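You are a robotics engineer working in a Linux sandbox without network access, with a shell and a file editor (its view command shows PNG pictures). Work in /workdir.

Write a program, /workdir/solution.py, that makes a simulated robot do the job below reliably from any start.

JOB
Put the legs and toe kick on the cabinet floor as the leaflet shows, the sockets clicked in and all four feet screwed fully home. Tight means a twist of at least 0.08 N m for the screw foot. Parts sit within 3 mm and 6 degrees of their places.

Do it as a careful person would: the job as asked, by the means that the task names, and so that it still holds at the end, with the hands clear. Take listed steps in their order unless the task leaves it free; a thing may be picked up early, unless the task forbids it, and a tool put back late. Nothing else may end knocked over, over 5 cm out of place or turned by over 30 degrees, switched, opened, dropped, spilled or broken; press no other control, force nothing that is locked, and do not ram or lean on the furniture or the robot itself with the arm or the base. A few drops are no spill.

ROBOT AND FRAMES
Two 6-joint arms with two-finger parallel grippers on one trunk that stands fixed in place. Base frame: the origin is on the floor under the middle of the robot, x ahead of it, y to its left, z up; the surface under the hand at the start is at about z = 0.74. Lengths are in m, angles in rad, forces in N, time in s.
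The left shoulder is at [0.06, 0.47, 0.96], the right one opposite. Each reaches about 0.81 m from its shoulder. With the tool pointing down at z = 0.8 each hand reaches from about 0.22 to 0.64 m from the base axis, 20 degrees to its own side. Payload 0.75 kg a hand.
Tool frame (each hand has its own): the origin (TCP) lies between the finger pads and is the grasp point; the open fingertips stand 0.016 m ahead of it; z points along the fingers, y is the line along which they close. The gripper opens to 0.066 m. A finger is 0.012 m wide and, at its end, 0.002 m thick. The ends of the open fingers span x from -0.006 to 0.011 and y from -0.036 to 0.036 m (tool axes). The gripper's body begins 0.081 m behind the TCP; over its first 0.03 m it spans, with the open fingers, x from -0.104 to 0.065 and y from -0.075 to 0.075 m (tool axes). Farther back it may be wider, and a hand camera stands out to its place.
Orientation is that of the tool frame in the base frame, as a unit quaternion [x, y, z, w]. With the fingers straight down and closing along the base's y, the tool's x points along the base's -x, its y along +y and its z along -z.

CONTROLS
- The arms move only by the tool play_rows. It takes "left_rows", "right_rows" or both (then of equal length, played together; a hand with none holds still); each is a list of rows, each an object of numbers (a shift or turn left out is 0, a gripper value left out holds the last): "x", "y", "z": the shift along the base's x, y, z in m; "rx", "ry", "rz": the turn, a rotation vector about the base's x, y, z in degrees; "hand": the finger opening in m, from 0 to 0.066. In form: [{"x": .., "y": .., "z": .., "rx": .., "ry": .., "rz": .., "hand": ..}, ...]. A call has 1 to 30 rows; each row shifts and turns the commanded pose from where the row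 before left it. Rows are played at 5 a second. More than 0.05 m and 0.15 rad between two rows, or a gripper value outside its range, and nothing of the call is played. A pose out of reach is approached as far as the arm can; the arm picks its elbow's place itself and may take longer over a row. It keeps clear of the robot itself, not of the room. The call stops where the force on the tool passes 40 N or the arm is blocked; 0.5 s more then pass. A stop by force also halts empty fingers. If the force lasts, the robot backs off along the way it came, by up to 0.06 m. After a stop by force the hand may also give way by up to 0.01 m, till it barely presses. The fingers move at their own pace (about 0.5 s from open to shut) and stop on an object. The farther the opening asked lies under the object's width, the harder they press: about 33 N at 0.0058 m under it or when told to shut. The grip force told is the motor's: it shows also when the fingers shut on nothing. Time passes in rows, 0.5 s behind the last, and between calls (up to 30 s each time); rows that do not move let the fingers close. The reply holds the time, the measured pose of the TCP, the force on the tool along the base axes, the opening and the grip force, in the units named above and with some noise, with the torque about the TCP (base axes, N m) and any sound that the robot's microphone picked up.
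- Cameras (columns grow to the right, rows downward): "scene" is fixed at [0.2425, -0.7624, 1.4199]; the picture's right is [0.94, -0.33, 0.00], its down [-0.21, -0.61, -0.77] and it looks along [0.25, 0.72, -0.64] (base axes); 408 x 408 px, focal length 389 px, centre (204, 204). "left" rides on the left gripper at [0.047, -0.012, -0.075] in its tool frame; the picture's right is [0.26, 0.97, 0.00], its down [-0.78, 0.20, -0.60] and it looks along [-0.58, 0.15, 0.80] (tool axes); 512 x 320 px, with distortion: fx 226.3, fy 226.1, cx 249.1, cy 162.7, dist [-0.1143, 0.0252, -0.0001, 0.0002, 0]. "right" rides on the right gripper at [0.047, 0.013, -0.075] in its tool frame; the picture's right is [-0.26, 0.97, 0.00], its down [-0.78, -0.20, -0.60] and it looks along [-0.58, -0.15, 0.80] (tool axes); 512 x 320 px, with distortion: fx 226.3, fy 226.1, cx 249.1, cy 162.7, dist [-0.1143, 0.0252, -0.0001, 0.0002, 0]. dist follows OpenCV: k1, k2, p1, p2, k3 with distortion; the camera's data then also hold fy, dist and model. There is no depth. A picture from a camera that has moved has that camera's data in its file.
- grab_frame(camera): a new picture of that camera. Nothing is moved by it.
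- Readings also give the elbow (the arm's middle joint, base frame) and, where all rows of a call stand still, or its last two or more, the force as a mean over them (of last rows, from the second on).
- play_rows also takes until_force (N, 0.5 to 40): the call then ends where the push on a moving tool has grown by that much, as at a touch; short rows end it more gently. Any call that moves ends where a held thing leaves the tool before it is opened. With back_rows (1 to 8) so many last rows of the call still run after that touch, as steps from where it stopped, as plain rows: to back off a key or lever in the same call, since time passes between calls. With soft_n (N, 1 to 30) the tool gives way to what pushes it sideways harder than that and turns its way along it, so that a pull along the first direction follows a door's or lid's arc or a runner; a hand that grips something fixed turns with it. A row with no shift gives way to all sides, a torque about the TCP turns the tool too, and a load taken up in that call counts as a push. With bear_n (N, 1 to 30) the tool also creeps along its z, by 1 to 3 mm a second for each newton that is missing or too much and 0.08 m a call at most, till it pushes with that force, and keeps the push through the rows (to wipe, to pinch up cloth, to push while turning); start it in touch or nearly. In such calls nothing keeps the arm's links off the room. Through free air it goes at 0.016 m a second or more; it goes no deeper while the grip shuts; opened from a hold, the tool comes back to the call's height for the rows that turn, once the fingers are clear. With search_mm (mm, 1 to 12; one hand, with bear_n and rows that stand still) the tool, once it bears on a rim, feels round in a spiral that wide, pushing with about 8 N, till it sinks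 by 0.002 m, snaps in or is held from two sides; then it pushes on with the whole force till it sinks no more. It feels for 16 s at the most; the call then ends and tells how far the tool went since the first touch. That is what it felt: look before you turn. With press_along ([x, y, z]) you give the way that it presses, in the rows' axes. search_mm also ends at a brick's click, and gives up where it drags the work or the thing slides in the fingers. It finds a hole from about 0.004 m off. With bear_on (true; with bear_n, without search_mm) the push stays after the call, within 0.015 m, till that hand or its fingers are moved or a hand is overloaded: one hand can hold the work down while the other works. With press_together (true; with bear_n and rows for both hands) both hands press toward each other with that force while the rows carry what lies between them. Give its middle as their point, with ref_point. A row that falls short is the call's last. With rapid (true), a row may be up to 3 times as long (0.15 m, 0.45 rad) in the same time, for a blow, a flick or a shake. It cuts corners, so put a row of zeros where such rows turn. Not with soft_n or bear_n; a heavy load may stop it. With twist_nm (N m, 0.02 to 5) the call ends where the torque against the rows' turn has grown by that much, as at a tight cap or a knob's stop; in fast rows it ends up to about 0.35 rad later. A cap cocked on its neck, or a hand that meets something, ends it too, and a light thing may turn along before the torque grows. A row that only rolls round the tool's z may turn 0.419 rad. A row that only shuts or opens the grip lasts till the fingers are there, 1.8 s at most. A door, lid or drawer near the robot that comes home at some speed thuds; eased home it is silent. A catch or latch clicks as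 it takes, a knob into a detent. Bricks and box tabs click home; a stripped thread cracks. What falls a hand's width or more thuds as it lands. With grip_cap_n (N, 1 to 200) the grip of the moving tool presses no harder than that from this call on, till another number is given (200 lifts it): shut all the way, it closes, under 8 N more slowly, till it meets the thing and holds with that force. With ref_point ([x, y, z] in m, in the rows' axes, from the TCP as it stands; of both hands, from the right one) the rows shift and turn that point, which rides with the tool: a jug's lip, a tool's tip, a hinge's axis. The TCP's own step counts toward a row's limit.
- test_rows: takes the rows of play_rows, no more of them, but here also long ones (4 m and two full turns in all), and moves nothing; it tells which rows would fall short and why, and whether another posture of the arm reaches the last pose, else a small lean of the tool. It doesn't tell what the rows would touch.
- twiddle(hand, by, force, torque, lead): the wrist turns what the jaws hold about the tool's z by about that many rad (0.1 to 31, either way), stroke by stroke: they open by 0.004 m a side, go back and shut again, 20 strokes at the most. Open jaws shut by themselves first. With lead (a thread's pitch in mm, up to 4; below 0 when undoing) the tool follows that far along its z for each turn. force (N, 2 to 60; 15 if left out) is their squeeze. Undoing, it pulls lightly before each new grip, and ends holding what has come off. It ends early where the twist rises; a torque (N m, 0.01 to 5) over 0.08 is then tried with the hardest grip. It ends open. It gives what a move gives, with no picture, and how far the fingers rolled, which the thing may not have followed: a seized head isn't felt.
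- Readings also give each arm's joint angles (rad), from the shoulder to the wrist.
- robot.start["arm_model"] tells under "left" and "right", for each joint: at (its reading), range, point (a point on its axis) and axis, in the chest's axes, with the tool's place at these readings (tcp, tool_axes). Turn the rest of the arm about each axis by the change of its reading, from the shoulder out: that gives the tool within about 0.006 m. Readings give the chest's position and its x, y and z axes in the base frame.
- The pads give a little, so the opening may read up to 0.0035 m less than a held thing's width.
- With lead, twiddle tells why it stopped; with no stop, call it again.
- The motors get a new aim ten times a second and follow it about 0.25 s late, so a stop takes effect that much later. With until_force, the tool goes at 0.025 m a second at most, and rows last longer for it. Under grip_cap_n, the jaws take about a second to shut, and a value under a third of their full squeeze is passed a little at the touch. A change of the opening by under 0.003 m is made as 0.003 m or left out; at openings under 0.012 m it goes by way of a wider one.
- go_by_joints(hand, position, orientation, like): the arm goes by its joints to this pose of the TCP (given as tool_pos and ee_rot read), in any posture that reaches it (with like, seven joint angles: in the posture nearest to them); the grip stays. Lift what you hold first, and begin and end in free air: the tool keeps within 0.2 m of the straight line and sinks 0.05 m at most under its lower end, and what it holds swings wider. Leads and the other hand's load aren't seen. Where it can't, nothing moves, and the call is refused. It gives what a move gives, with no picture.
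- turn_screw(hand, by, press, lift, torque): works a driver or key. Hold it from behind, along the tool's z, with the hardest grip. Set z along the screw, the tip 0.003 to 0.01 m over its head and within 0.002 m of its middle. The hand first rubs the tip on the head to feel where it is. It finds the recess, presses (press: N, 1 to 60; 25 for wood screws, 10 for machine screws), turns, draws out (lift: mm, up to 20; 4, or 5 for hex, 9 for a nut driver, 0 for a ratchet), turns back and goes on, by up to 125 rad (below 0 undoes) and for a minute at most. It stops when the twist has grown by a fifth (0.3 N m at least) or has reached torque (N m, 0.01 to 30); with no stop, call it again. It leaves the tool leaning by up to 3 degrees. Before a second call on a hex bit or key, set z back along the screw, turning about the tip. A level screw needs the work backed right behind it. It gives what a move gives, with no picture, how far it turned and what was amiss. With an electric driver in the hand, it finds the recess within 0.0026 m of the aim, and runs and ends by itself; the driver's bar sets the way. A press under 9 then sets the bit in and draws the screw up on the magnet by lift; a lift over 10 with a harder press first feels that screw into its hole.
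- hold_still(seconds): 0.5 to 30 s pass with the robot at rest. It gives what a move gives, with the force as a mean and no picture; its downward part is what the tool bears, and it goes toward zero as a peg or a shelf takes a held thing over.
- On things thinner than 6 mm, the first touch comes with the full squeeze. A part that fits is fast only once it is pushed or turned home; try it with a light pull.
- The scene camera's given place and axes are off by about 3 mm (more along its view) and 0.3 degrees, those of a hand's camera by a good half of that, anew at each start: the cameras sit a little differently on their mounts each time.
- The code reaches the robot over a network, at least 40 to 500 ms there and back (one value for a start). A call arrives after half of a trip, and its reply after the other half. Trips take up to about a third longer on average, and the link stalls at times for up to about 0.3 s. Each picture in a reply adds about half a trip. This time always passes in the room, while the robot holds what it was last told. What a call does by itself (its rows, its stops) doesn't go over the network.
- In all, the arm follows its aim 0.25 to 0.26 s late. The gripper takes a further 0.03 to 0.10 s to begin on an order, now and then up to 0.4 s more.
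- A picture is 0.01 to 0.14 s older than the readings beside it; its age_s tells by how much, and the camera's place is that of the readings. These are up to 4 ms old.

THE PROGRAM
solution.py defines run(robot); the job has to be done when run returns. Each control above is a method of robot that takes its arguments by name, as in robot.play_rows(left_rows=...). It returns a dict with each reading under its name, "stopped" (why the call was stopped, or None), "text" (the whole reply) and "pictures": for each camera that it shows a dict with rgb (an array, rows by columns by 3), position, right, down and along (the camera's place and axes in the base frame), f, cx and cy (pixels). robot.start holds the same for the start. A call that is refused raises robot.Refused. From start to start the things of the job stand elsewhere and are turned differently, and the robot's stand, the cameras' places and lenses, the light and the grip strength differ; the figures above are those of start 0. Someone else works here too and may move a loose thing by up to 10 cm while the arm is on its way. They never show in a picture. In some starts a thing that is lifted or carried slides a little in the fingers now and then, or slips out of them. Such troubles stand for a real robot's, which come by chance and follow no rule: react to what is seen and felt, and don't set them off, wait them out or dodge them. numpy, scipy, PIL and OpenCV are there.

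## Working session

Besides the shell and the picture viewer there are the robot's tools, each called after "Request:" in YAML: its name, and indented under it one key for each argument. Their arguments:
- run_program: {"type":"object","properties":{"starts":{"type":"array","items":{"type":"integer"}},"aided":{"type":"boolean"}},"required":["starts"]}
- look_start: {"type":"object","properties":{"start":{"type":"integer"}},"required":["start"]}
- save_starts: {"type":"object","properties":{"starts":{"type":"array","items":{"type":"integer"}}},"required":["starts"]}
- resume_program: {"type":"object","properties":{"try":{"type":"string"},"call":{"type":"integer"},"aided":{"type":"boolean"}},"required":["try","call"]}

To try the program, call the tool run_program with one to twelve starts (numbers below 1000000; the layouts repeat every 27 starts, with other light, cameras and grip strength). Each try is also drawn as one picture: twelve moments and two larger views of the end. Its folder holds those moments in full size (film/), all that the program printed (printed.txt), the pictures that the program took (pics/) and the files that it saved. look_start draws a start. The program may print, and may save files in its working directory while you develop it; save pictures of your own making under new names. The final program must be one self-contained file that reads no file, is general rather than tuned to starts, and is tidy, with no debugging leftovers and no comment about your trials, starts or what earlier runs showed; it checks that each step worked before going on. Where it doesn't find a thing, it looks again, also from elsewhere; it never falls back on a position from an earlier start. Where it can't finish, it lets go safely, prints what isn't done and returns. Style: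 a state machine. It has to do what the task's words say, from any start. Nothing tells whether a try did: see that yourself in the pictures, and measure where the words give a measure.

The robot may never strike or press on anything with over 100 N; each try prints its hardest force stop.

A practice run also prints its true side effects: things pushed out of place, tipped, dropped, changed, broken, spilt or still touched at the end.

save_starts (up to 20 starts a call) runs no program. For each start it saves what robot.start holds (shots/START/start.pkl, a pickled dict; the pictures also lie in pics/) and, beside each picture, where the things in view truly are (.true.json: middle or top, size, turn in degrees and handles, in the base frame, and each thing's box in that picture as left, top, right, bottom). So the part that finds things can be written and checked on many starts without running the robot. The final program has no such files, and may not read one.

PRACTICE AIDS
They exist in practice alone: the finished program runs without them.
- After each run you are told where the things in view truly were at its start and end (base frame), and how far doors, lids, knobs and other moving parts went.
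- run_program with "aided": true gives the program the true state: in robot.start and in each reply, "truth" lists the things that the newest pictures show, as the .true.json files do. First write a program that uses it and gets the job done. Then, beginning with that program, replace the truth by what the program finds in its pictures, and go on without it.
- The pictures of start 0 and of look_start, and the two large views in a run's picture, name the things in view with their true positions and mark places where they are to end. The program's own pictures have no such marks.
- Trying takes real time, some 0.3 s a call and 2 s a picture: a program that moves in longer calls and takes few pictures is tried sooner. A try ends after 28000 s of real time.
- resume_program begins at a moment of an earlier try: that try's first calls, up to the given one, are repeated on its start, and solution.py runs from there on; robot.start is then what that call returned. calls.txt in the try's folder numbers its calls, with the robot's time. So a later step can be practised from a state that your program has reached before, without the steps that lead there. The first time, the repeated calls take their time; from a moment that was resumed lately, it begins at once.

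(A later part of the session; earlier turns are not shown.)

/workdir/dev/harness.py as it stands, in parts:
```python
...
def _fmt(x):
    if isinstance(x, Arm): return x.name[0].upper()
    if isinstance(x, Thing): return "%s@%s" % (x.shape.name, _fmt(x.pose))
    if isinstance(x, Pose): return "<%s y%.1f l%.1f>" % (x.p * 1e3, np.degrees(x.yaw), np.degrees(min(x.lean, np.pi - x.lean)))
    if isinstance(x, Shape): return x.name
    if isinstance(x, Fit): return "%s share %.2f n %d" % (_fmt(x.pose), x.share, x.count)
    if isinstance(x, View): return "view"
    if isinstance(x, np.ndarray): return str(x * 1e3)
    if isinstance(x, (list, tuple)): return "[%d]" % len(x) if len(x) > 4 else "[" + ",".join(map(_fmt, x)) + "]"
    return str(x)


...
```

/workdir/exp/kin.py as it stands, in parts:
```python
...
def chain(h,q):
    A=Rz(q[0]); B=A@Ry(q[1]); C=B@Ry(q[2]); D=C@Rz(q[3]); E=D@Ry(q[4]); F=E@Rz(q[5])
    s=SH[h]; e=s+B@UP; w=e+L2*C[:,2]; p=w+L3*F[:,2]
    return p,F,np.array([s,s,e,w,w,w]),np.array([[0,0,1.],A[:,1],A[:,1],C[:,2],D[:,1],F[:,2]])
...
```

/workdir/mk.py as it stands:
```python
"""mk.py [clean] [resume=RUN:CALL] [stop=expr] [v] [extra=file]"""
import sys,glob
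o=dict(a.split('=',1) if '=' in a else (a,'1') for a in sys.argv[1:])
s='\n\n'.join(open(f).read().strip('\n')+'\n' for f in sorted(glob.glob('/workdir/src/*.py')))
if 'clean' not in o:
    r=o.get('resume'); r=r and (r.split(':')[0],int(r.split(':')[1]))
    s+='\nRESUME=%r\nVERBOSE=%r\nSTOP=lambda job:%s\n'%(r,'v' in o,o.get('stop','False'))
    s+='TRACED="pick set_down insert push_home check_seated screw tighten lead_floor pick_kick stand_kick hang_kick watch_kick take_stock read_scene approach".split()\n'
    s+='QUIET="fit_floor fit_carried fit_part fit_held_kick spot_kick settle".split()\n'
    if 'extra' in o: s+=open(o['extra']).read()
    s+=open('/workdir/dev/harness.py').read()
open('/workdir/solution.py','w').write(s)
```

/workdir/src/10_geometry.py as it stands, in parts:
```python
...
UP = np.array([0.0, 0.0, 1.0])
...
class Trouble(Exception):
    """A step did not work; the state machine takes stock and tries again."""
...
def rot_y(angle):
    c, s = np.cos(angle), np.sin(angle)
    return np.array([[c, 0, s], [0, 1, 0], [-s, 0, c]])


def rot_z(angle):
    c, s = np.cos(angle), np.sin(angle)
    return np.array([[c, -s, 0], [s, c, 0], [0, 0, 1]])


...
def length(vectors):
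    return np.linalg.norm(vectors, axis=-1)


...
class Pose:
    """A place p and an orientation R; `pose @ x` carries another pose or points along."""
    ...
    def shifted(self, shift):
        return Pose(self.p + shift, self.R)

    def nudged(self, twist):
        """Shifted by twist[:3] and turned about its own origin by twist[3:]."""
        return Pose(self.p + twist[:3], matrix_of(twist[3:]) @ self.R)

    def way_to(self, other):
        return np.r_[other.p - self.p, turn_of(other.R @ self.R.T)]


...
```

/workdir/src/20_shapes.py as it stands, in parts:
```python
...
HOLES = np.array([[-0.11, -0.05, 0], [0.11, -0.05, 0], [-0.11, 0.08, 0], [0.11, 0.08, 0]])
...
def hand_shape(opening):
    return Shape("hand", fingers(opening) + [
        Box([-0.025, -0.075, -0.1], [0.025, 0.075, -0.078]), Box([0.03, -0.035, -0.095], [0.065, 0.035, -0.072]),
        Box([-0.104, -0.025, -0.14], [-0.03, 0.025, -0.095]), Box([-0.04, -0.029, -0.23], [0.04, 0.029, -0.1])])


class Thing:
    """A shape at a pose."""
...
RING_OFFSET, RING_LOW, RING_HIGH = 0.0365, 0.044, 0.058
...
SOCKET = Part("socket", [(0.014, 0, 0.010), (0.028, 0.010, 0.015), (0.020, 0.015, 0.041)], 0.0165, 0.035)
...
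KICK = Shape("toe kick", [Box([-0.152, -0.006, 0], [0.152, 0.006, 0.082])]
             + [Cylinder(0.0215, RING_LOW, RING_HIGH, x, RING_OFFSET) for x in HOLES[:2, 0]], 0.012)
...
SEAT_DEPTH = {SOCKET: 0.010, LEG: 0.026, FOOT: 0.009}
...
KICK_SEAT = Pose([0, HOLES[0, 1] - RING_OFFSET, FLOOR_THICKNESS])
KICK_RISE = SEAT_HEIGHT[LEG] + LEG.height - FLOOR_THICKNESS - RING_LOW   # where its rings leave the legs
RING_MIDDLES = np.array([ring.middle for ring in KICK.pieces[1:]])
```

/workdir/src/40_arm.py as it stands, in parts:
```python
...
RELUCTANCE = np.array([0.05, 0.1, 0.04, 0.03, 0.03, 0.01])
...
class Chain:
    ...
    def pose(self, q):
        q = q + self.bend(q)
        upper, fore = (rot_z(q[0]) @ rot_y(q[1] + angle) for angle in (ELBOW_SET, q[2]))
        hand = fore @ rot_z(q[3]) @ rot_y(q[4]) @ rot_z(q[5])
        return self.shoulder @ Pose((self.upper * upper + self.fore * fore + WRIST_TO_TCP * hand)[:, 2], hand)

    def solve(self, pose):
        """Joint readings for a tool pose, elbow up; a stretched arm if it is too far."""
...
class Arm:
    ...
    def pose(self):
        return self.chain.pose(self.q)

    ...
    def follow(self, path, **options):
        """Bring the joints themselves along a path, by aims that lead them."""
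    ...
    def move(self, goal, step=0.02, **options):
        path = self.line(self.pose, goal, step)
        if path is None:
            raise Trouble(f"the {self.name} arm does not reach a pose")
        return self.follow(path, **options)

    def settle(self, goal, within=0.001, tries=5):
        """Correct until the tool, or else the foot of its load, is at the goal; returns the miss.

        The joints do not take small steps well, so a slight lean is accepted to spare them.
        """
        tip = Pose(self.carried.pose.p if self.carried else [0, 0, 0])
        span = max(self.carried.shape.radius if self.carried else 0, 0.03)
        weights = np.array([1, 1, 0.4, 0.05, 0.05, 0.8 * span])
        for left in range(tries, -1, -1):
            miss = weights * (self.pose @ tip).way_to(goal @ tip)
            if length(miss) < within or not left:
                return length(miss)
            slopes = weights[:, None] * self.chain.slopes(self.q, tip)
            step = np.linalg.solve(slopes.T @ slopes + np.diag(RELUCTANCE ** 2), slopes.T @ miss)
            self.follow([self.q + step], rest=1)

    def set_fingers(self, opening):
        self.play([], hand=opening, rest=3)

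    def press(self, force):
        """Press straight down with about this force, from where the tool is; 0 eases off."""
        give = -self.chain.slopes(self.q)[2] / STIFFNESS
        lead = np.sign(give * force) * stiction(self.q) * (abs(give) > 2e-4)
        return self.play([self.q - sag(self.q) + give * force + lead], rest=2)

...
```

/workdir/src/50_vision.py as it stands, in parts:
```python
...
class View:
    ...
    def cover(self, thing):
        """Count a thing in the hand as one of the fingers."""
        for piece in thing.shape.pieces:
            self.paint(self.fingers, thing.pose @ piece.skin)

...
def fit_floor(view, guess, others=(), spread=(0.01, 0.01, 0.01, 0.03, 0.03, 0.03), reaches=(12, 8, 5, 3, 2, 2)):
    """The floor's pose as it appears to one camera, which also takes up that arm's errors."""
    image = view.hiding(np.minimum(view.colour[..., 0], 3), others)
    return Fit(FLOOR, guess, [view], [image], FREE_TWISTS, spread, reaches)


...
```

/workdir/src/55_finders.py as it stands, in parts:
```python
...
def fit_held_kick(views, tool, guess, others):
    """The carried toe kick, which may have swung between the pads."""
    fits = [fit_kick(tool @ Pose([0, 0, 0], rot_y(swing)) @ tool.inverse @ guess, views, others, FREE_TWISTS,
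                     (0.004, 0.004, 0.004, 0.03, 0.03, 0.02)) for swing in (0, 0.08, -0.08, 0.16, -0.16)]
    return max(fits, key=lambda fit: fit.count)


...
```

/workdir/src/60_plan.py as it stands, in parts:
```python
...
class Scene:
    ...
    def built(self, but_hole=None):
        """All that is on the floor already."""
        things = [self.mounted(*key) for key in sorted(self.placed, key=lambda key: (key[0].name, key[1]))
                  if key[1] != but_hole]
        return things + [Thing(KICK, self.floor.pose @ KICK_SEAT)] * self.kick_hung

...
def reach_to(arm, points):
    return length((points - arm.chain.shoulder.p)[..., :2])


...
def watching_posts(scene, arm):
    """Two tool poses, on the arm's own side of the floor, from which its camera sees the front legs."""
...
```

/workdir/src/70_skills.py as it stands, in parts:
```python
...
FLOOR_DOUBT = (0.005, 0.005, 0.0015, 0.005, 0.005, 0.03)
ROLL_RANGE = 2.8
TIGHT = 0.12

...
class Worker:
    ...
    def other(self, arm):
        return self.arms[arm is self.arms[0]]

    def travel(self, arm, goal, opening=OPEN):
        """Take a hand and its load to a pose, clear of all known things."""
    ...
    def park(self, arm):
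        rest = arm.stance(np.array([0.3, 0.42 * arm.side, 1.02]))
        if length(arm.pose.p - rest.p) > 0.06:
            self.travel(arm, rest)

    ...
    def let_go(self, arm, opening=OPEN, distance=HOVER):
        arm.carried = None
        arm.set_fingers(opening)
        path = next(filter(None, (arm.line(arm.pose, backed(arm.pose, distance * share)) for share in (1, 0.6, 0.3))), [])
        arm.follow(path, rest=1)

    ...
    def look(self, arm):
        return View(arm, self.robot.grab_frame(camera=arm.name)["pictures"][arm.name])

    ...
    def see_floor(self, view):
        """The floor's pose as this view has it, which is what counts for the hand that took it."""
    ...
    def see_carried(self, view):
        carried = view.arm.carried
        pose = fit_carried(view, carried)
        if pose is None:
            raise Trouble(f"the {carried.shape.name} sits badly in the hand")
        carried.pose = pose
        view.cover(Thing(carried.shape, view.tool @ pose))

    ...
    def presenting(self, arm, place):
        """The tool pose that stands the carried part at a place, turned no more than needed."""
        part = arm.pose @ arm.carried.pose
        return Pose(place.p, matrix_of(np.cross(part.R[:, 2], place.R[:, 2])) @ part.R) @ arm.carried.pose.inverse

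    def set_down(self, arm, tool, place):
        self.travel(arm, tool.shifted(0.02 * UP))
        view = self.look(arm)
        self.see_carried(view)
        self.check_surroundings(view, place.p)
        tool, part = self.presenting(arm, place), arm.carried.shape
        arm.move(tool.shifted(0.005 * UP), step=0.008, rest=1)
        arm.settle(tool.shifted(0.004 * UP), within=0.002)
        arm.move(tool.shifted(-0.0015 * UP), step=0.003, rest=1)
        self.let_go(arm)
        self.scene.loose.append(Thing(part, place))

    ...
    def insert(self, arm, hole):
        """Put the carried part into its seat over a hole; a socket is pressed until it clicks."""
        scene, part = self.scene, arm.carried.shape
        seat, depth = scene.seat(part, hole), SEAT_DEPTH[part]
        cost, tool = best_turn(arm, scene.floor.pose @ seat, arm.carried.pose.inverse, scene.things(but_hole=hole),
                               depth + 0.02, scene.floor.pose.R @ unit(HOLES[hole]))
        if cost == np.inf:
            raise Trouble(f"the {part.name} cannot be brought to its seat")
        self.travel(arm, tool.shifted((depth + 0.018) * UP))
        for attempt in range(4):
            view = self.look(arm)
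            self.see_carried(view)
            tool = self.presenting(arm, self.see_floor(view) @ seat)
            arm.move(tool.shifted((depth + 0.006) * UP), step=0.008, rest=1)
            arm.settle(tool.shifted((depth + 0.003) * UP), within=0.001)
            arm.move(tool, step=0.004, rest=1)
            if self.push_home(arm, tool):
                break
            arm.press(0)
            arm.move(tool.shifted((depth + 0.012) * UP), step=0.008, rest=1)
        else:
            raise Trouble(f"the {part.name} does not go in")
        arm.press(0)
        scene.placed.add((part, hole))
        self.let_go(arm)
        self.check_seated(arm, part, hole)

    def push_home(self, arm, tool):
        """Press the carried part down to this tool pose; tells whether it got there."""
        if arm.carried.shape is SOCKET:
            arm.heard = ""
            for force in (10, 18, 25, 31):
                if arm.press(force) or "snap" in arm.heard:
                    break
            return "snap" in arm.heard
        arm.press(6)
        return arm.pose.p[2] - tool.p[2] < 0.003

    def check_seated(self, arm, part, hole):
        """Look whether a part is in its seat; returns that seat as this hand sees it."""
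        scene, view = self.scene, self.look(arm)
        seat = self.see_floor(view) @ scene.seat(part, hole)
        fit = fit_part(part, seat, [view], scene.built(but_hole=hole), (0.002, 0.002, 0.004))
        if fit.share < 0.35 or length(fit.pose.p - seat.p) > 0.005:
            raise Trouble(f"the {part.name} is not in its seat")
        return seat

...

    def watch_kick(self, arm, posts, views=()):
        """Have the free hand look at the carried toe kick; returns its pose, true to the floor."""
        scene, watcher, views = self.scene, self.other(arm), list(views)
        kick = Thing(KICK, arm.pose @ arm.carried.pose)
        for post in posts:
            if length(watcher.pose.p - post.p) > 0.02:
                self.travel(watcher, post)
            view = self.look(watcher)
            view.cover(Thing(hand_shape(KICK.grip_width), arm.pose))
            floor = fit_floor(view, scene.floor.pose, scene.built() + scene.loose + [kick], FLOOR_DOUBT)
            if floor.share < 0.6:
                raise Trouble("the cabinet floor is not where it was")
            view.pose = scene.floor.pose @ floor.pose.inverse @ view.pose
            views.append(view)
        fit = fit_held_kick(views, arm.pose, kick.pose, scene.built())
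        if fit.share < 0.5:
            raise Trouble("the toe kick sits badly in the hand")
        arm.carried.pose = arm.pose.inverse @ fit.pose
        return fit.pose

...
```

```bash
cd /workdir && python - <<'EOF'
s=open('src/40_arm.py').read()
a=s.index('    def settle(self'); b=s.index('    def set_fingers')
s=s[:a]+'''    def settle(self, goal, tip=(0, 0, 0), within=0.0012, tries=4):
        """Correct until a tip on the tool is where the goal puts it; returns the miss.

        The joints do not take small steps well, so a slight lean is accepted to spare them.
        """
        tip = Pose(tip)
        weights = np.array([1, 1, 0.4] + [0.04 + 0.4 * length(tip.p[:2])] * 3)
        for left in range(tries, -1, -1):
            miss = weights * (self.pose @ tip).way_to(goal @ tip)
            if length(miss) < within or not left:
                return length(miss)
            slopes = weights[:, None] * self.chain.slopes(self.q, tip)
            step = np.linalg.solve(slopes.T @ slopes + np.diag(RELUCTANCE ** 2), slopes.T @ miss)
            self.follow([self.q + step], rest=1)

    def lower(self, goal, tip, stride=0.005):
        """Steer a tip straight down, step by step, until it is held up; returns the height that is left."""
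        def height():
            return (self.pose @ tip - goal @ tip)[2]

        while (before := height()) > 0.0015:
            step = min(stride, before + 0.001)
            R = self.pose.nudged(0.3 * self.pose.way_to(goal)).R
            if self.move(Pose(goal @ tip + (before - step) * UP - R @ tip, R), step=0.003, rest=1):
                break
            if before - height() < 0.25 * step:
                break
        return height()

'''+s[b:]
open('src/40_arm.py','w').write(s)

s=open('src/70_skills.py').read()
s=s.replace('''        arm.move(tool.shifted(0.005 * UP), step=0.008, rest=1)
        arm.settle(tool.shifted(0.004 * UP), within=0.002)
        arm.move(tool.shifted(-0.0015 * UP), step=0.003, rest=1)
''','''        arm.move(tool.shifted(0.008 * UP), step=0.008, rest=1)
        arm.lower(tool.shifted(-0.003 * UP), arm.carried.pose.p)
''')
s=s.replace('''        arm.move(tool.shifted(0.005 * UP), step=0.008, rest=1)
        arm.settle(tool.shifted(0.003 * UP), within=0.002)
        arm.move(tool.shifted(-0.002 * UP), step=0.003, rest=1)
''','''        arm.move(tool.shifted(0.012 * UP), step=0.008, rest=1)
        arm.lower(tool.shifted(-0.004 * UP), arm.carried.pose.p)
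''')
a=s.index('        for attempt in range(4):\n            view = self.look(arm)'); b=s.index('        arm.press(0)\n        scene.placed')
s=s[:a]+'''        for offset in SEARCH:
            view = self.look(arm)
            self.see_carried(view)
            tool, tip = self.presenting(arm, self.see_floor(view) @ seat).shifted(offset), arm.carried.pose.p
            arm.move(tool.shifted((depth + 0.010) * UP), step=0.008, rest=1)
            arm.settle(tool.shifted((depth + 0.007) * UP), tip, tries=2)
            if self.push_home(arm, tool, arm.lower(tool, tip)):
                break
            arm.press(0)
            arm.move(tool.shifted((depth + 0.016) * UP), step=0.008, rest=1)
        else:
            raise Trouble(f"the {part.name} does not go in")
'''+s[b:]
a=s.index('    def push_home'); b=s.index('    def check_seated')
s=s[:a]+'''    def push_home(self, arm, tool, left):
        """Press the carried part down what is left of its way; tells whether it got there."""
        part = arm.carried.shape
        if part is SOCKET:
            arm.heard = ""
            for force in (10, 18, 25, 31):
                if arm.press(force) or "snap" in arm.heard:
                    break
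            return "snap" in arm.heard
        if left > SEAT_DEPTH[part] - 0.004:
            return False
        arm.press(5)
        return arm.pose.p[2] - tool.p[2] < 0.004

'''+s[b:]
a=s.index('    def watch_kick')
s=s[:a]+'''    def watch_kick(self, arm, posts):
        """Look at the carried toe kick with both cameras; returns its pose, true to the floor."""
        scene, watcher, views = self.scene, self.other(arm), []
        kick = Thing(KICK, arm.pose @ arm.carried.pose)
        for post in sorted(posts, key=lambda post: length(post.p - watcher.pose.p)):
            if length(watcher.pose.p - post.p) > 0.02:
                self.travel(watcher, post)
            view = self.look(watcher)
            view.cover(Thing(hand_shape(KICK.grip_width), arm.pose))
            floor = fit_floor(view, scene.floor.pose, scene.built() + scene.loose + [kick], FLOOR_DOUBT)
            if floor.share < 0.6:
                raise Trouble("the cabinet floor is not where it was")
            view.pose = scene.floor.pose @ floor.pose.inverse @ view.pose
            views.append(view)
        self.look(arm)
        fit = fit_held_kick(views, arm.pose, kick.pose, scene.built())
        if fit.share < 0.5:
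            raise Trouble("the toe kick sits badly in the hand")
        arm.carried.pose = arm.pose.inverse @ fit.pose
        return fit.pose

    def hang_kick(self, arm):
        """Lower the carried toe kick over the front legs, aslant, so that its rings go on one by one."""
        scene = self.scene
        seat, posts = scene.floor.pose @ KICK_SEAT, watching_posts(scene, self.other(arm))
        tops = seat @ RING_MOUTHS + KICK_RISE * UP

        def tool(ring, first):
            """The tool pose that puts a ring's mouth on its leg, the first ring being the lower."""
            R = seat.R @ rot_y(KICK_SLANT * np.sign(RING_MOUTHS[first, 0]))
            return Pose(tops[ring] - R @ RING_MOUTHS[ring], R) @ arm.carried.pose.inverse

        first = reach_to(arm, tops).argmin()
        self.travel(arm, tool(first, first).shifted(0.02 * UP))
        tries = {0: iter(SEARCH), 1: iter(SEARCH)}
        while not (on := (self.watch_kick(arm, posts) @ RING_MOUTHS - tops)[:, 2] < -0.003).all():
            first = on.argmax() if on.any() else first
            ring = 1 - first if on.any() else first
            offset = next(tries[ring], None)
            if offset is None:
                raise Trouble("the toe kick does not go over the legs")
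            goal, tip = tool(ring, first).shifted(offset), arm.carried.pose @ RING_MOUTHS[ring]
            if (arm.pose @ tip - tops[ring])[2] < 0.004:
                arm.move(arm.pose.shifted(0.006 * UP), step=0.004, rest=1)
            arm.move(goal.shifted(0.009 * UP), step=0.008, rest=1)
            arm.settle(goal.shifted(0.007 * UP), tip, tries=2)
            arm.lower(goal.shifted(-0.008 * UP), tip)
        goal = seat @ arm.carried.pose.inverse
        arm.move(goal.shifted((KICK_RISE - 0.02) * UP), step=0.004, rest=1)
        arm.lower(goal.shifted(-0.002 * UP), arm.carried.pose.p, 0.007)
        arm.press(5)
        arm.press(0)
        scene.kick_hung = True
        self.let_go(arm, KICK_OPENING)
        self.park(self.other(arm))
'''
s=s.replace('''ROLL_RANGE = 2.8
''','''# Offsets to try in turn where a thing does not go in.
SEARCH = [0.0004 * max(n - 1, 0) * rot_z(2.4 * n)[0] for n in range(8)]
KICK_SLANT = 0.07
ROLL_RANGE = 2.8
''')
open('src/70_skills.py','w').write(s)
s=open('src/20_shapes.py').read()
s=s.replace("RING_MIDDLES = np.array([ring.middle for ring in KICK.pieces[1:]])","RING_MOUTHS = np.array([[x, RING_OFFSET, RING_LOW] for x in HOLES[:2, 0]])")
open('src/20_shapes.py','w').write(s)
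s=open('mk.py').read()
s=s.replace("spot_kick settle","spot_kick settle lower")
open('mk.py','w').write(s)
s=open('dev/harness.py').read()
s=s.replace("    return str(x)\n","    if isinstance(x, float): return '%.1f' % (x * 1e3)\n    return str(x)\n")
open('dev/harness.py','w').write(s)
EOF
python mk.py v resume=023_start1:356 "stop=job.troubles>0"
```

```text
(no output)
```

Request:
resume_program:
  try: "023_start1"
  call: 356
  aided: true

```text
start 1: the program ran to its end; ended at 872 s after 62 calls; force stops 1, the hardest at 40 N; side effects: none; picture: runs/028_start1/film.png
truly, at the start (base frame, m): cabinet floor middle [0.411, 0.032, 0.749], turned -94.0 degrees; cabinet leg middle [0.43, 0.315, 0.782], turned -47.0 degrees; cabinet leg middle [0.7, 0.186, 0.782], turned 9.0 degrees; cabinet leg middle [0.364, -0.226, 0.782], turned -89.0 degrees; cabinet leg middle [0.612, -0.189, 0.782], turned 178.0 degrees; toe kick middle [0.621, 0.02, 0.781], turned -90.0 degrees; leg socket middle [0.353, 0.32, 0.76], turned -18.0 degrees; leg socket middle [0.402, 0.449, 0.76], turned -118.0 degrees; leg socket middle [0.549, 0.245, 0.76], turned -70.0 degrees; leg socket middle [0.678, 0.31, 0.76], turned 173.0 degrees; screw foot middle [0.38, -0.36, 0.757], turned -117.0 degrees; screw foot middle [0.463, -0.224, 0.757], turned 177.0 degrees; screw foot middle [0.298, -0.313, 0.757], turned -62.0 degrees; screw foot middle [0.539, -0.234, 0.757], turned 169.0 degrees
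truly, at the end (base frame, m): cabinet floor middle [0.369, -0.006, 0.749], turned -96.0 degrees; cabinet leg middle [0.461, 0.094, 0.806], turned -142.0 degrees; cabinet leg middle [0.332, 0.109, 0.806], turned -36.0 degrees; cabinet leg middle [0.436, -0.124, 0.806], turned -6.0 degrees; cabinet leg middle [0.307, -0.11, 0.806], turned -172.0 degrees; toe kick middle [0.309, -0.001, 0.799], turned -96.0 degrees; leg socket middle [0.332, 0.109, 0.768], turned -53.0 degrees; leg socket middle [0.436, -0.124, 0.768], turned -138.0 degrees; leg socket middle [0.461, 0.094, 0.768], turned -168.0 degrees; leg socket middle [0.307, -0.11, 0.768], turned 106.0 degrees; screw foot middle [0.38, -0.36, 0.757], turned -117.0 degrees; screw foot middle [0.463, -0.224, 0.757], turned 177.0 degrees; screw foot middle [0.298, -0.313, 0.757], turned -62.0 degrees; screw foot middle [0.539, -0.234, 0.757], turned 169.0 degrees; leaflet middle [0.813, -0.107, 0.873], turned -93.0 degrees
FEET: the foot is not where it was
troubles 1 calls 418
```

```bash
cd /workdir && ls && wc -l src/* && cat mk.py && tail -60 runs/028_start1/log.txt
```

```text
dev
exp
lay.py
mk.py
off.py
pics
plansim.py
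runs
sheet.py
shots
solution.py
src
start0
tools.py
v
  111 src/10_geometry.py
  195 src/20_shapes.py
  239 src/40_arm.py
  199 src/50_vision.py
  116 src/55_finders.py
  320 src/60_plan.py
  412 src/70_skills.py
  172 src/80_job.py
 1764 total
"""mk.py [clean] [resume=RUN:CALL] [stop=expr] [v] [extra=file]"""
import sys,glob
o=dict(a.split('=',1) if '=' in a else (a,'1') for a in sys.argv[1:])
s='\n\n'.join(open(f).read().strip('\n')+'\n' for f in sorted(glob.glob('/workdir/src/*.py')))
if 'clean' not in o:
    r=o.get('resume'); r=r and (r.split(':')[0],int(r.split(':')[1]))
    s+='\nRESUME=%r\nVERBOSE=%r\nSTOP=lambda job:%s\n'%(r,'v' in o,o.get('stop','False'))
    s+='TRACED="pick set_down insert push_home check_seated screw tighten lead_floor pick_kick stand_kick hang_kick watch_kick take_stock read_scene approach".split()\n'
    s+='QUIET="fit_floor fit_carried fit_part fit_held_kick spot_kick settle lower".split()\n'
    if 'extra' in o: s+=open(o['extra']).read()
    s+=open('/workdir/dev/harness.py').read()
open('/workdir/solution.py','w').write(s)
    #376 t792 l 4  p [284.    2.4 889.5] F [ 1.3 -2.6  4.3] M [45.  6.  2.] o11.6 
    #377 t793 l 4  p [285.9   4.3 883.7] F [ 1.9 -4.4  3.8] M [33. 16.  5.] o11.6 
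    #378 t794 l 4  p [284.4   3.4 878.3] F [0.2 1.  3.9] M [34. 19. -4.] o11.6 
  =lower#378 1.3
  > watch_kick L [<[ 431.4 -226.5  980. ] y-65.0 l31.5>,<[ 220.1 -226.5  980. ] y-115.0 l31.5>] #378
    =fit_floor#379 <[375.4  -5.3 740.3] y-96.0 l0.1> share 0.98 n 126
    #380 t801 r 30  p [ 228.8 -233.5  973.9] F [9.6 7.5 3. ] M [-15.  26.  10.] o65.6 
    #381 t803 r 7  p [ 216.8 -239.4  969.8] F [7.3 5.5 3.6] M [-26.  19.   5.] o65.6 
    =fit_floor#382 <[376.7  -6.6 740.2] y-96.2 l0.3> share 0.97 n 174
    =fit_held_kick#383 <[287.6   2.8 806.8] y-96.0 l3.8> share 0.91 n 188
    = <[287.6   2.8 806.8] y-96.0 l3.8>
  #384 t805 l 3  p [286.    2.1 875.2] F [-6.6 13.1 -0.5] M [41.  2. -2.] o11.6 
  =settle#384 0.8
    #385 t806 l 4  p [286.2   2.1 869.9] F [-4.2  9.1  0.2] M [7. 5. 3.] o11.6 
    #386 t808 l 4  p [288.    0.6 866.6] F [-4.5  7.4  3.2] M [14. 10.  5.] o11.6 
    #387 t809 l 4  p [286.7   0.  863.8] F [0.4 0.5 6.1] M [-5. 13. 12.] o11.6 
    #388 t811 l 4  p [286.    1.  859.9] F [  7.5 -11.4  11.3] M [ 9. -6. 12.] o11.6 
  =lower#388 0.6
  > watch_kick L [<[ 431.4 -226.5  980. ] y-65.0 l31.5>,<[ 220.1 -226.5  980. ] y-115.0 l31.5>] #388
    =fit_floor#389 <[376.5  -6.9 740.5] y-96.1 l0.4> share 0.99 n 182
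    #390 t818 r 30  p [ 404.7 -225.7  986.6] F [-16.   -4.7  -4.2] M [ -9. -32. -15.] o65.6 
    #391 t820 r 7  p [ 421.4 -230.8  983.9] F [-15.6  -4.5  -3.5] M [  1. -27. -11.] o65.6 
    =fit_floor#392 <[375.4  -5.7 740.3] y-96.0 l0.1> share 0.99 n 120
    =fit_held_kick#393 <[292.2  -4.1 790. ] y-95.3 l7.7> share 0.84 n 167
    = <[292.2  -4.1 790. ] y-95.3 l7.7>
  #394 t822 l 4  p [284.    2.4 861. ] F [ -2.3   5.8 -10.1] M [-38. -11.   5.] o11.6 
  #395 t823 l 4  p [283.7   1.2 876.8] F [-8.9 21.4 -3.6] M [-24.  -4.  -2.] o11.6 
    #396 t824 l 3  p [284.8   0.9 876.1] F [-2.4  4.7  1.7] M [18. 15.  2.] o11.6 
    #397 t825 l 3  p [283.3   0.4 874.8] F [ 1.8 -4.2  5. ] M [41.  4. -1.] o11.6 
  =settle#397 1.6
    #398 t827 l 4  p [286.4   1.9 869.5] F [-1.  -0.2  4.5] M [40. 12. 13.] o11.6 
    #399 t828 l 4  p [285.2   0.5 867.4] F [ 2.8 -2.2  5.9] M [61. 17.  6.] o11.6 
    #400 t830 l 4  p [282.    1.3 859.8] F [0.7 1.3 1.8] M [  6. -12.  -6.] o11.6 
  =lower#400 1.1
  > watch_kick L [<[ 431.4 -226.5  980. ] y-65.0 l31.5>,<[ 220.1 -226.5  980. ] y-115.0 l31.5>] #400
    =fit_floor#401 <[375.3  -5.5 740.3] y-96.0 l0.1> share 0.98 n 119
    #402 t837 r 30  p [ 228.  -233.8  973.9] F [9.2 7.5 2.9] M [-14.  27.   7.] o65.6 
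    #403 t839 r 7  p [ 216.4 -239.1  969.9] F [7.4 8.  1.1] M [-11.   7.  -3.] o65.6 
    =fit_floor#404 <[376.4  -6.7 740.2] y-96.1 l0.3> share 0.98 n 179
    =fit_held_kick#405 <[284.1   3.7 788.2] y-96.5 l2.3> share 0.78 n 140
    = <[284.1   3.7 788.2] y-96.5 l2.3>
  #406 t841 l 4  p [285.9  -1.3 856. ] F [-8.2 21.4 -1.4] M [-22.   2.  -6.] o11.6 
    #407 t842 l 5  p [285.7  -1.3 849.6] F [0.5 0.2 4. ] M [35. 18.  4.] o11.6 
    #408 t844 l 5  p [285.7  -1.6 843.5] F [ 1.2 -1.2  4.5] M [29. 17.  3.] o11.6 
    #409 t846 l 5  p [285.3  -1.3 834.7] F [-0.5  1.8  2.7] M [32. 23. -1.] o11.6 
    #410 t847 l 5  p [284.6  -1.6 829.2] F [ 1.5 -3.1  5. ] M [67.  6.  8.] o11.6 
  =lower#410 1.1
  #411 t849 l 4  p [284.6  -1.6 829.1] F [  4.8 -11.8  14. ] M [27. 17. 11.] o11.6 
  #412 t850 l 4  p [284.5  -1.3 829.1] F [-0.1  1.1 -1.7] M [41. 15.  6.] o11.6 
  #413 t851 l 4  p [284.6  -1.5 829.2] F [ 1.9 -2.8 -0.8] M [36. 17.  1.] o35.4 
  #414 t853 l 5  p [285.3  -0.7 874.8] F [ 2.7 -4.9 -7.7] M [-13. -18.  -5.] o35.4 
  #415 t858 r 23  p [ 285.4 -427.2 1021.8] F [-9.1 -3.7 -7.7] M [ 11. -29.   3.] o65.6 
STEP FEET call 415 t858 cpu1
> pick R foot@<[ 471.4 -222.   738.8] y0.0 l0.0> <[ 471.4 -222.   771.8] y165.0 l0.0> #415
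  #416 t865 l 30  p [ 299.3  426.8 1022. ] F [13.1 -3.3  3. ] M [ -1. -34.  -8.] o66.0 
  #417 t872 r 28  p [ 468.6 -228.7  832.1] F [-12.9  -8.3   2. ] M [-5. 24.  1.] o65.6 
  =fit_part#418 <[ 471.  -221.4  738.4] y0.0 l0.0> share 0.36 n 20
PRINT FEET: the foot is not where it was
STEP RECOVER call 418 t872 cpu1
END call 418 t872 cpu1
```

```bash
cd /workdir && cat src/00* src/10_geometry* src/20_shapes* 2>/dev/null
```

```text
"""Fit four sockets, four legs, the toe kick and four screw feet to the cabinet floor.

The hand cameras find the things, and the floor's known outline serves to calibrate the arms.
A state machine (class Job) then works through the leaflet's steps and checks each of them.
Units are metres, radians and newtons; poses are in the base frame unless named otherwise.
"""
from enum import Enum, auto
from functools import lru_cache
from itertools import islice, product

import cv2
import numpy as np
from scipy.optimize import least_squares
from scipy.spatial.transform import Rotation

TABLE = 0.74
UP = np.array([0.0, 0.0, 1.0])
DOWN = np.diag([-1.0, 1.0, -1.0])


class Trouble(Exception):
    """A step did not work; the state machine takes stock and tries again."""


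# ---------------------------------------------------------------- poses

def rot_x(angle):
    c, s = np.cos(angle), np.sin(angle)
    return np.array([[1, 0, 0], [0, c, -s], [0, s, c]])


def rot_y(angle):
    c, s = np.cos(angle), np.sin(angle)
    return np.array([[c, 0, s], [0, 1, 0], [-s, 0, c]])


def rot_z(angle):
    c, s = np.cos(angle), np.sin(angle)
    return np.array([[c, -s, 0], [s, c, 0], [0, 0, 1]])


def matrix_of(turn):
    return cv2.Rodrigues(np.array(turn, float))[0]


def turn_of(matrix):
    return Rotation.from_matrix(matrix).as_rotvec()


def length(vectors):
    return np.linalg.norm(vectors, axis=-1)


def unit(vectors):
    return vectors / np.maximum(length(vectors), 1e-12)[..., None]


def wrap(angle):
    return (angle + np.pi) % (2 * np.pi) - np.pi


def circle(count):
    """Level unit vectors, evenly spread."""
    angles = np.arange(count) * 2 * np.pi / count
    return np.c_[np.cos(angles), np.sin(angles), np.zeros(count)]


def lattice(*axes):
    """All combinations of the values given for each coordinate."""
    return np.stack(np.meshgrid(*axes, indexing="ij"), -1).reshape(-1, len(axes)).astype(float)


class Pose:
    """A place p and an orientation R; `pose @ x` carries another pose or points along."""

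    def __init__(self, p, R=np.eye(3)):
        self.p, self.R = np.array(p, float), R

    def __matmul__(self, other):
        if isinstance(other, Pose):
            return Pose(self @ other.p, self.R @ other.R)
        return np.asarray(other) @ self.R.T + self.p

    @property
    def inverse(self):
        return Pose(-self.R.T @ self.p, self.R.T)

    @property
    def yaw(self):
        return np.arctan2(self.R[1, 0], self.R[0, 0])

    @property
    def lean(self):
        """Angle between the own z axis and the vertical."""
        return np.arccos(np.clip(self.R[2, 2], -1, 1))

    def shifted(self, shift):
        return Pose(self.p + shift, self.R)

    def nudged(self, twist):
        """Shifted by twist[:3] and turned about its own origin by twist[3:]."""
        return Pose(self.p + twist[:3], matrix_of(twist[3:]) @ self.R)

    def way_to(self, other):
        return np.r_[other.p - self.p, turn_of(other.R @ self.R.T)]


def upright(x, y, z=TABLE, yaw=0.0):
    return Pose([x, y, z], rot_z(yaw))


# ---------------------------------------------------------------- shapes

class Cylinder:
    def __init__(self, radius, low, high, x=0.0, y=0.0):
        self.radius, self.half = radius, (high - low) / 2
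        self.middle = np.array([x, y, (low + high) / 2])
        levels = np.linspace(-self.half, self.half, 2 + int(self.half / 0.008))
        self.skin = np.vstack([self.middle + circle(16) * radius + z * UP for z in levels])

    def distance(self, points):
        d = points - self.middle
        return box_distance(np.stack([length(d[..., :2]) - self.radius, abs(d[..., 2]) - self.half], -1))

    def crossed(self, eye, rays):
        """Which of the rays from the eye meet the solid."""
        eye = eye - self.middle
        square = (rays[:, :2] ** 2).sum(1) + 1e-18
        nearest = -(rays[:, :2] @ eye[:2]) / square
        room = nearest ** 2 - (eye[:2] @ eye[:2] - self.radius ** 2) / square
        chord = np.sqrt(np.maximum(room, 0))
        caps = (np.array([[-self.half], [self.half]]) - eye[2]) / (rays[:, 2] + 1e-12)
        return np.maximum(nearest - chord, caps.min(0)) < np.minimum(nearest + chord, caps.max(0))

    def edges(self, eye):
        """Points of the silhouette, their tangents and directions that lead out of the solid."""
        eye, around, found = eye - self.middle, circle(48), []
        for sign in (-1, 1):
            rim = around * self.radius + sign * self.half * UP
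            keep = (around @ eye > self.radius) != (sign * eye[2] > self.half)
            found.append((rim[keep], np.cross(UP, around[keep]), around[keep] + sign * UP))
        if length(eye[:2]) > 1.05 * self.radius:
            levels = np.arange(0.002 - self.half, self.half - 0.001, 0.003)[:, None]
            for sign in (-1, 1):
                out = rot_z(sign * np.arccos(self.radius / length(eye[:2]))) @ unit(eye * [1, 1, 0])
                side = out * self.radius + levels * UP
                found.append((side, 0 * side + UP, 0 * side + out))
        points, tangents, outward = map(np.vstack, zip(*found))
        return points + self.middle, tangents, outward


class Box:
    def __init__(self, low, high):
        self.middle, self.half = np.add(low, high) / 2, np.subtract(high, low) / 2
        self.skin = self.middle + lattice(*[np.linspace(-h, h, 2 + int(h / 0.01)) for h in self.half])

    def distance(self, points):
        return box_distance(abs(points - self.middle) - self.half)

    def crossed(self, eye, rays):
        walls = (np.array([-self.half, self.half])[:, None] + self.middle - eye) / (rays + 1e-12)
        return walls.min(0).max(1) < walls.max(0).min(1)

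    def edges(self, eye):
        eye, axes, found = eye - self.middle, np.eye(3), []
        for along, first, second in product(range(3), (-1, 1), (-1, 1)):
            i, j = (along + 1) % 3, (along + 2) % 3
            if (first * eye[i] > self.half[i]) != (second * eye[j] > self.half[j]):
                out = first * axes[i] + second * axes[j]
                steps = np.arange(0.003 - self.half[along], self.half[along] - 0.002, 0.004)[:, None]
                edge = out * self.half + steps * axes[along]
                found.append((edge, 0 * edge + axes[along], 0 * edge + out))
        points, tangents, outward = map(np.vstack, zip(*found))
        return points + self.middle, tangents, outward


def box_distance(beyond):
    """Signed distance, from how far a point lies beyond each pair of faces."""
    return length(np.maximum(beyond, 0)) + np.minimum(beyond.max(-1), 0)


def across(eye, points, tangents, outward):
    """For edge points, the outward direction square to both the edge and the line of sight."""
    normals = unit(np.cross(tangents, points - eye))
    return normals * np.sign((normals * outward).sum(1))[:, None]


class Shape:
    """A union of boxes and upright cylinders, with its origin at the bottom."""

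    def __init__(self, name, pieces, grip_width=0.0):
        self.name, self.pieces, self.grip_width = name, pieces, grip_width
        self.skin = np.vstack([piece.skin for piece in pieces])
        self.height = self.skin[:, 2].max()
        self.radius = length(self.skin[:, :2]).max()

    def distance(self, points):
        return np.min([piece.distance(points) for piece in self.pieces], 0)

    def outline(self, eye):
        """The silhouette as seen from the eye: points and outward normals."""
        points, tangents, outward = map(np.vstack, zip(*[piece.edges(eye) for piece in self.pieces]))
        normals = across(eye, points, tangents, outward)
        rays = points + 0.0007 * normals - eye
        free = ~np.any([piece.crossed(eye, rays) for piece in self.pieces], 0)
        return points[free], normals[free]


HOLES = np.array([[-0.11, -0.05, 0], [0.11, -0.05, 0], [-0.11, 0.08, 0], [0.11, 0.08, 0]])
FLOOR_HALF = np.array([0.152, 0.12, 0.0])
FLOOR_THICKNESS = 0.018
HOLE_RADIUS = 0.0146


class FloorShape(Shape):
    """The floor, told by the edges of its top face; its FRONT edge lies toward -y."""

    def __init__(self):
        super().__init__("cabinet floor", [Box(-FLOOR_HALF, FLOOR_HALF + FLOOR_THICKNESS * UP)])
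        points, outward = [], []
        for sign in (-1, 1):
            for side, out in ((lattice(np.arange(-0.146, 0.147, 0.004), [sign * FLOOR_HALF[1]], [0]), [0, sign, 0]),
                              (lattice([sign * FLOOR_HALF[0]], np.arange(-0.114, 0.115, 0.004), [0]), [sign, 0, 0])):
                points.append(side)
                outward.append(0 * side + out)
        for hole in HOLES:
            points.append(hole + HOLE_RADIUS * circle(32))
            outward.append(-circle(32))
        self.rim, self.outward = np.vstack(points) + FLOOR_THICKNESS * UP, np.vstack(outward)

    def outline(self, eye):
        return self.rim, across(eye, self.rim, np.cross(UP, self.outward), self.outward)


class Part(Shape):
    """A small round part: (radius, low, high) steps along its axis, and a bore in its top."""

    def __init__(self, name, steps, bore, grip_height):
        super().__init__(name, [Cylinder(*step) for step in steps], 2 * steps[-1][0])
        self.bore, self.grip_height = bore, grip_height

    def outline(self, eye):
        points, normals = super().outline(eye)
        if self.bore and eye[2] > self.height:
            rim = self.bore * circle(32) + self.height * UP
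            points = np.vstack([points, rim])
            normals = np.vstack([normals, across(eye, rim, np.cross(UP, circle(32)), circle(32))])
        return points, normals


class Taper:
    """The hull between two sets of corners; it only serves as something that moves."""

    def __init__(self, first, second):
        self.skin = np.linspace(first, second, 7).reshape(-1, 3)


def fingers(opening):
    """Blade and knuckle of both fingers, in the tool frame."""
    def section(half_width, inner, outer, z, sign):
        return lattice([-half_width, 0, half_width], sign * (opening / 2 + np.array([inner, outer])), [z])

    return [Taper(section(*first, sign), section(*second, sign)) for sign in (-1, 1) for first, second in (
        ((0.0065, 0.0005, 0.0027, 0.0172), (0.021, 0.002, 0.021, -0.045)),
        ((0.027, 0.002, 0.024, -0.046), (0.027, 0.002, 0.024, -0.08)))]


@lru_cache
def hand_shape(opening):
    return Shape("hand", fingers(opening) + [
        Box([-0.025, -0.075, -0.1], [0.025, 0.075, -0.078]), Box([0.03, -0.035, -0.095], [0.065, 0.035, -0.072]),
        Box([-0.104, -0.025, -0.14], [-0.03, 0.025, -0.095]), Box([-0.04, -0.029, -0.23], [0.04, 0.029, -0.1])])


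class Thing:
    """A shape at a pose."""

    def __init__(self, shape, pose):
        self.shape, self.pose = shape, pose

    @property
    def skin(self):
        return self.pose @ self.shape.skin

    def distance(self, points):
        return self.shape.distance(self.pose.inverse @ points)


RING_OFFSET, RING_LOW, RING_HIGH = 0.0365, 0.044, 0.058

FLOOR = FloorShape()
SOCKET = Part("socket", [(0.014, 0, 0.010), (0.028, 0.010, 0.015), (0.020, 0.015, 0.041)], 0.0165, 0.035)
LEG = Part("leg", [(0.016, 0, 0.085)], 0.0125, 0.070)
FOOT = Part("foot", [(0.011, 0, 0.018), (0.023, 0.018, 0.034)], 0, 0.033)
KICK = Shape("toe kick", [Box([-0.152, -0.006, 0], [0.152, 0.006, 0.082])]
             + [Cylinder(0.0215, RING_LOW, RING_HIGH, x, RING_OFFSET) for x in HOLES[:2, 0]], 0.012)

# Where each kind of part ends up, over its hole in the floor's frame, and how deep it goes in.
SEAT_HEIGHT = {SOCKET: 0.008, LEG: 0.023, FOOT: 0.099}
SEAT_DEPTH = {SOCKET: 0.010, LEG: 0.026, FOOT: 0.009}
THREAD_LENGTH, THREAD_PITCH = 0.009, 0.003
KICK_SEAT = Pose([0, HOLES[0, 1] - RING_OFFSET, FLOOR_THICKNESS])
KICK_RISE = SEAT_HEIGHT[LEG] + LEG.height - FLOOR_THICKNESS - RING_LOW   # where its rings leave the legs
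RING_MOUTHS = np.array([[x, RING_OFFSET, RING_LOW] for x in HOLES[:2, 0]])
```

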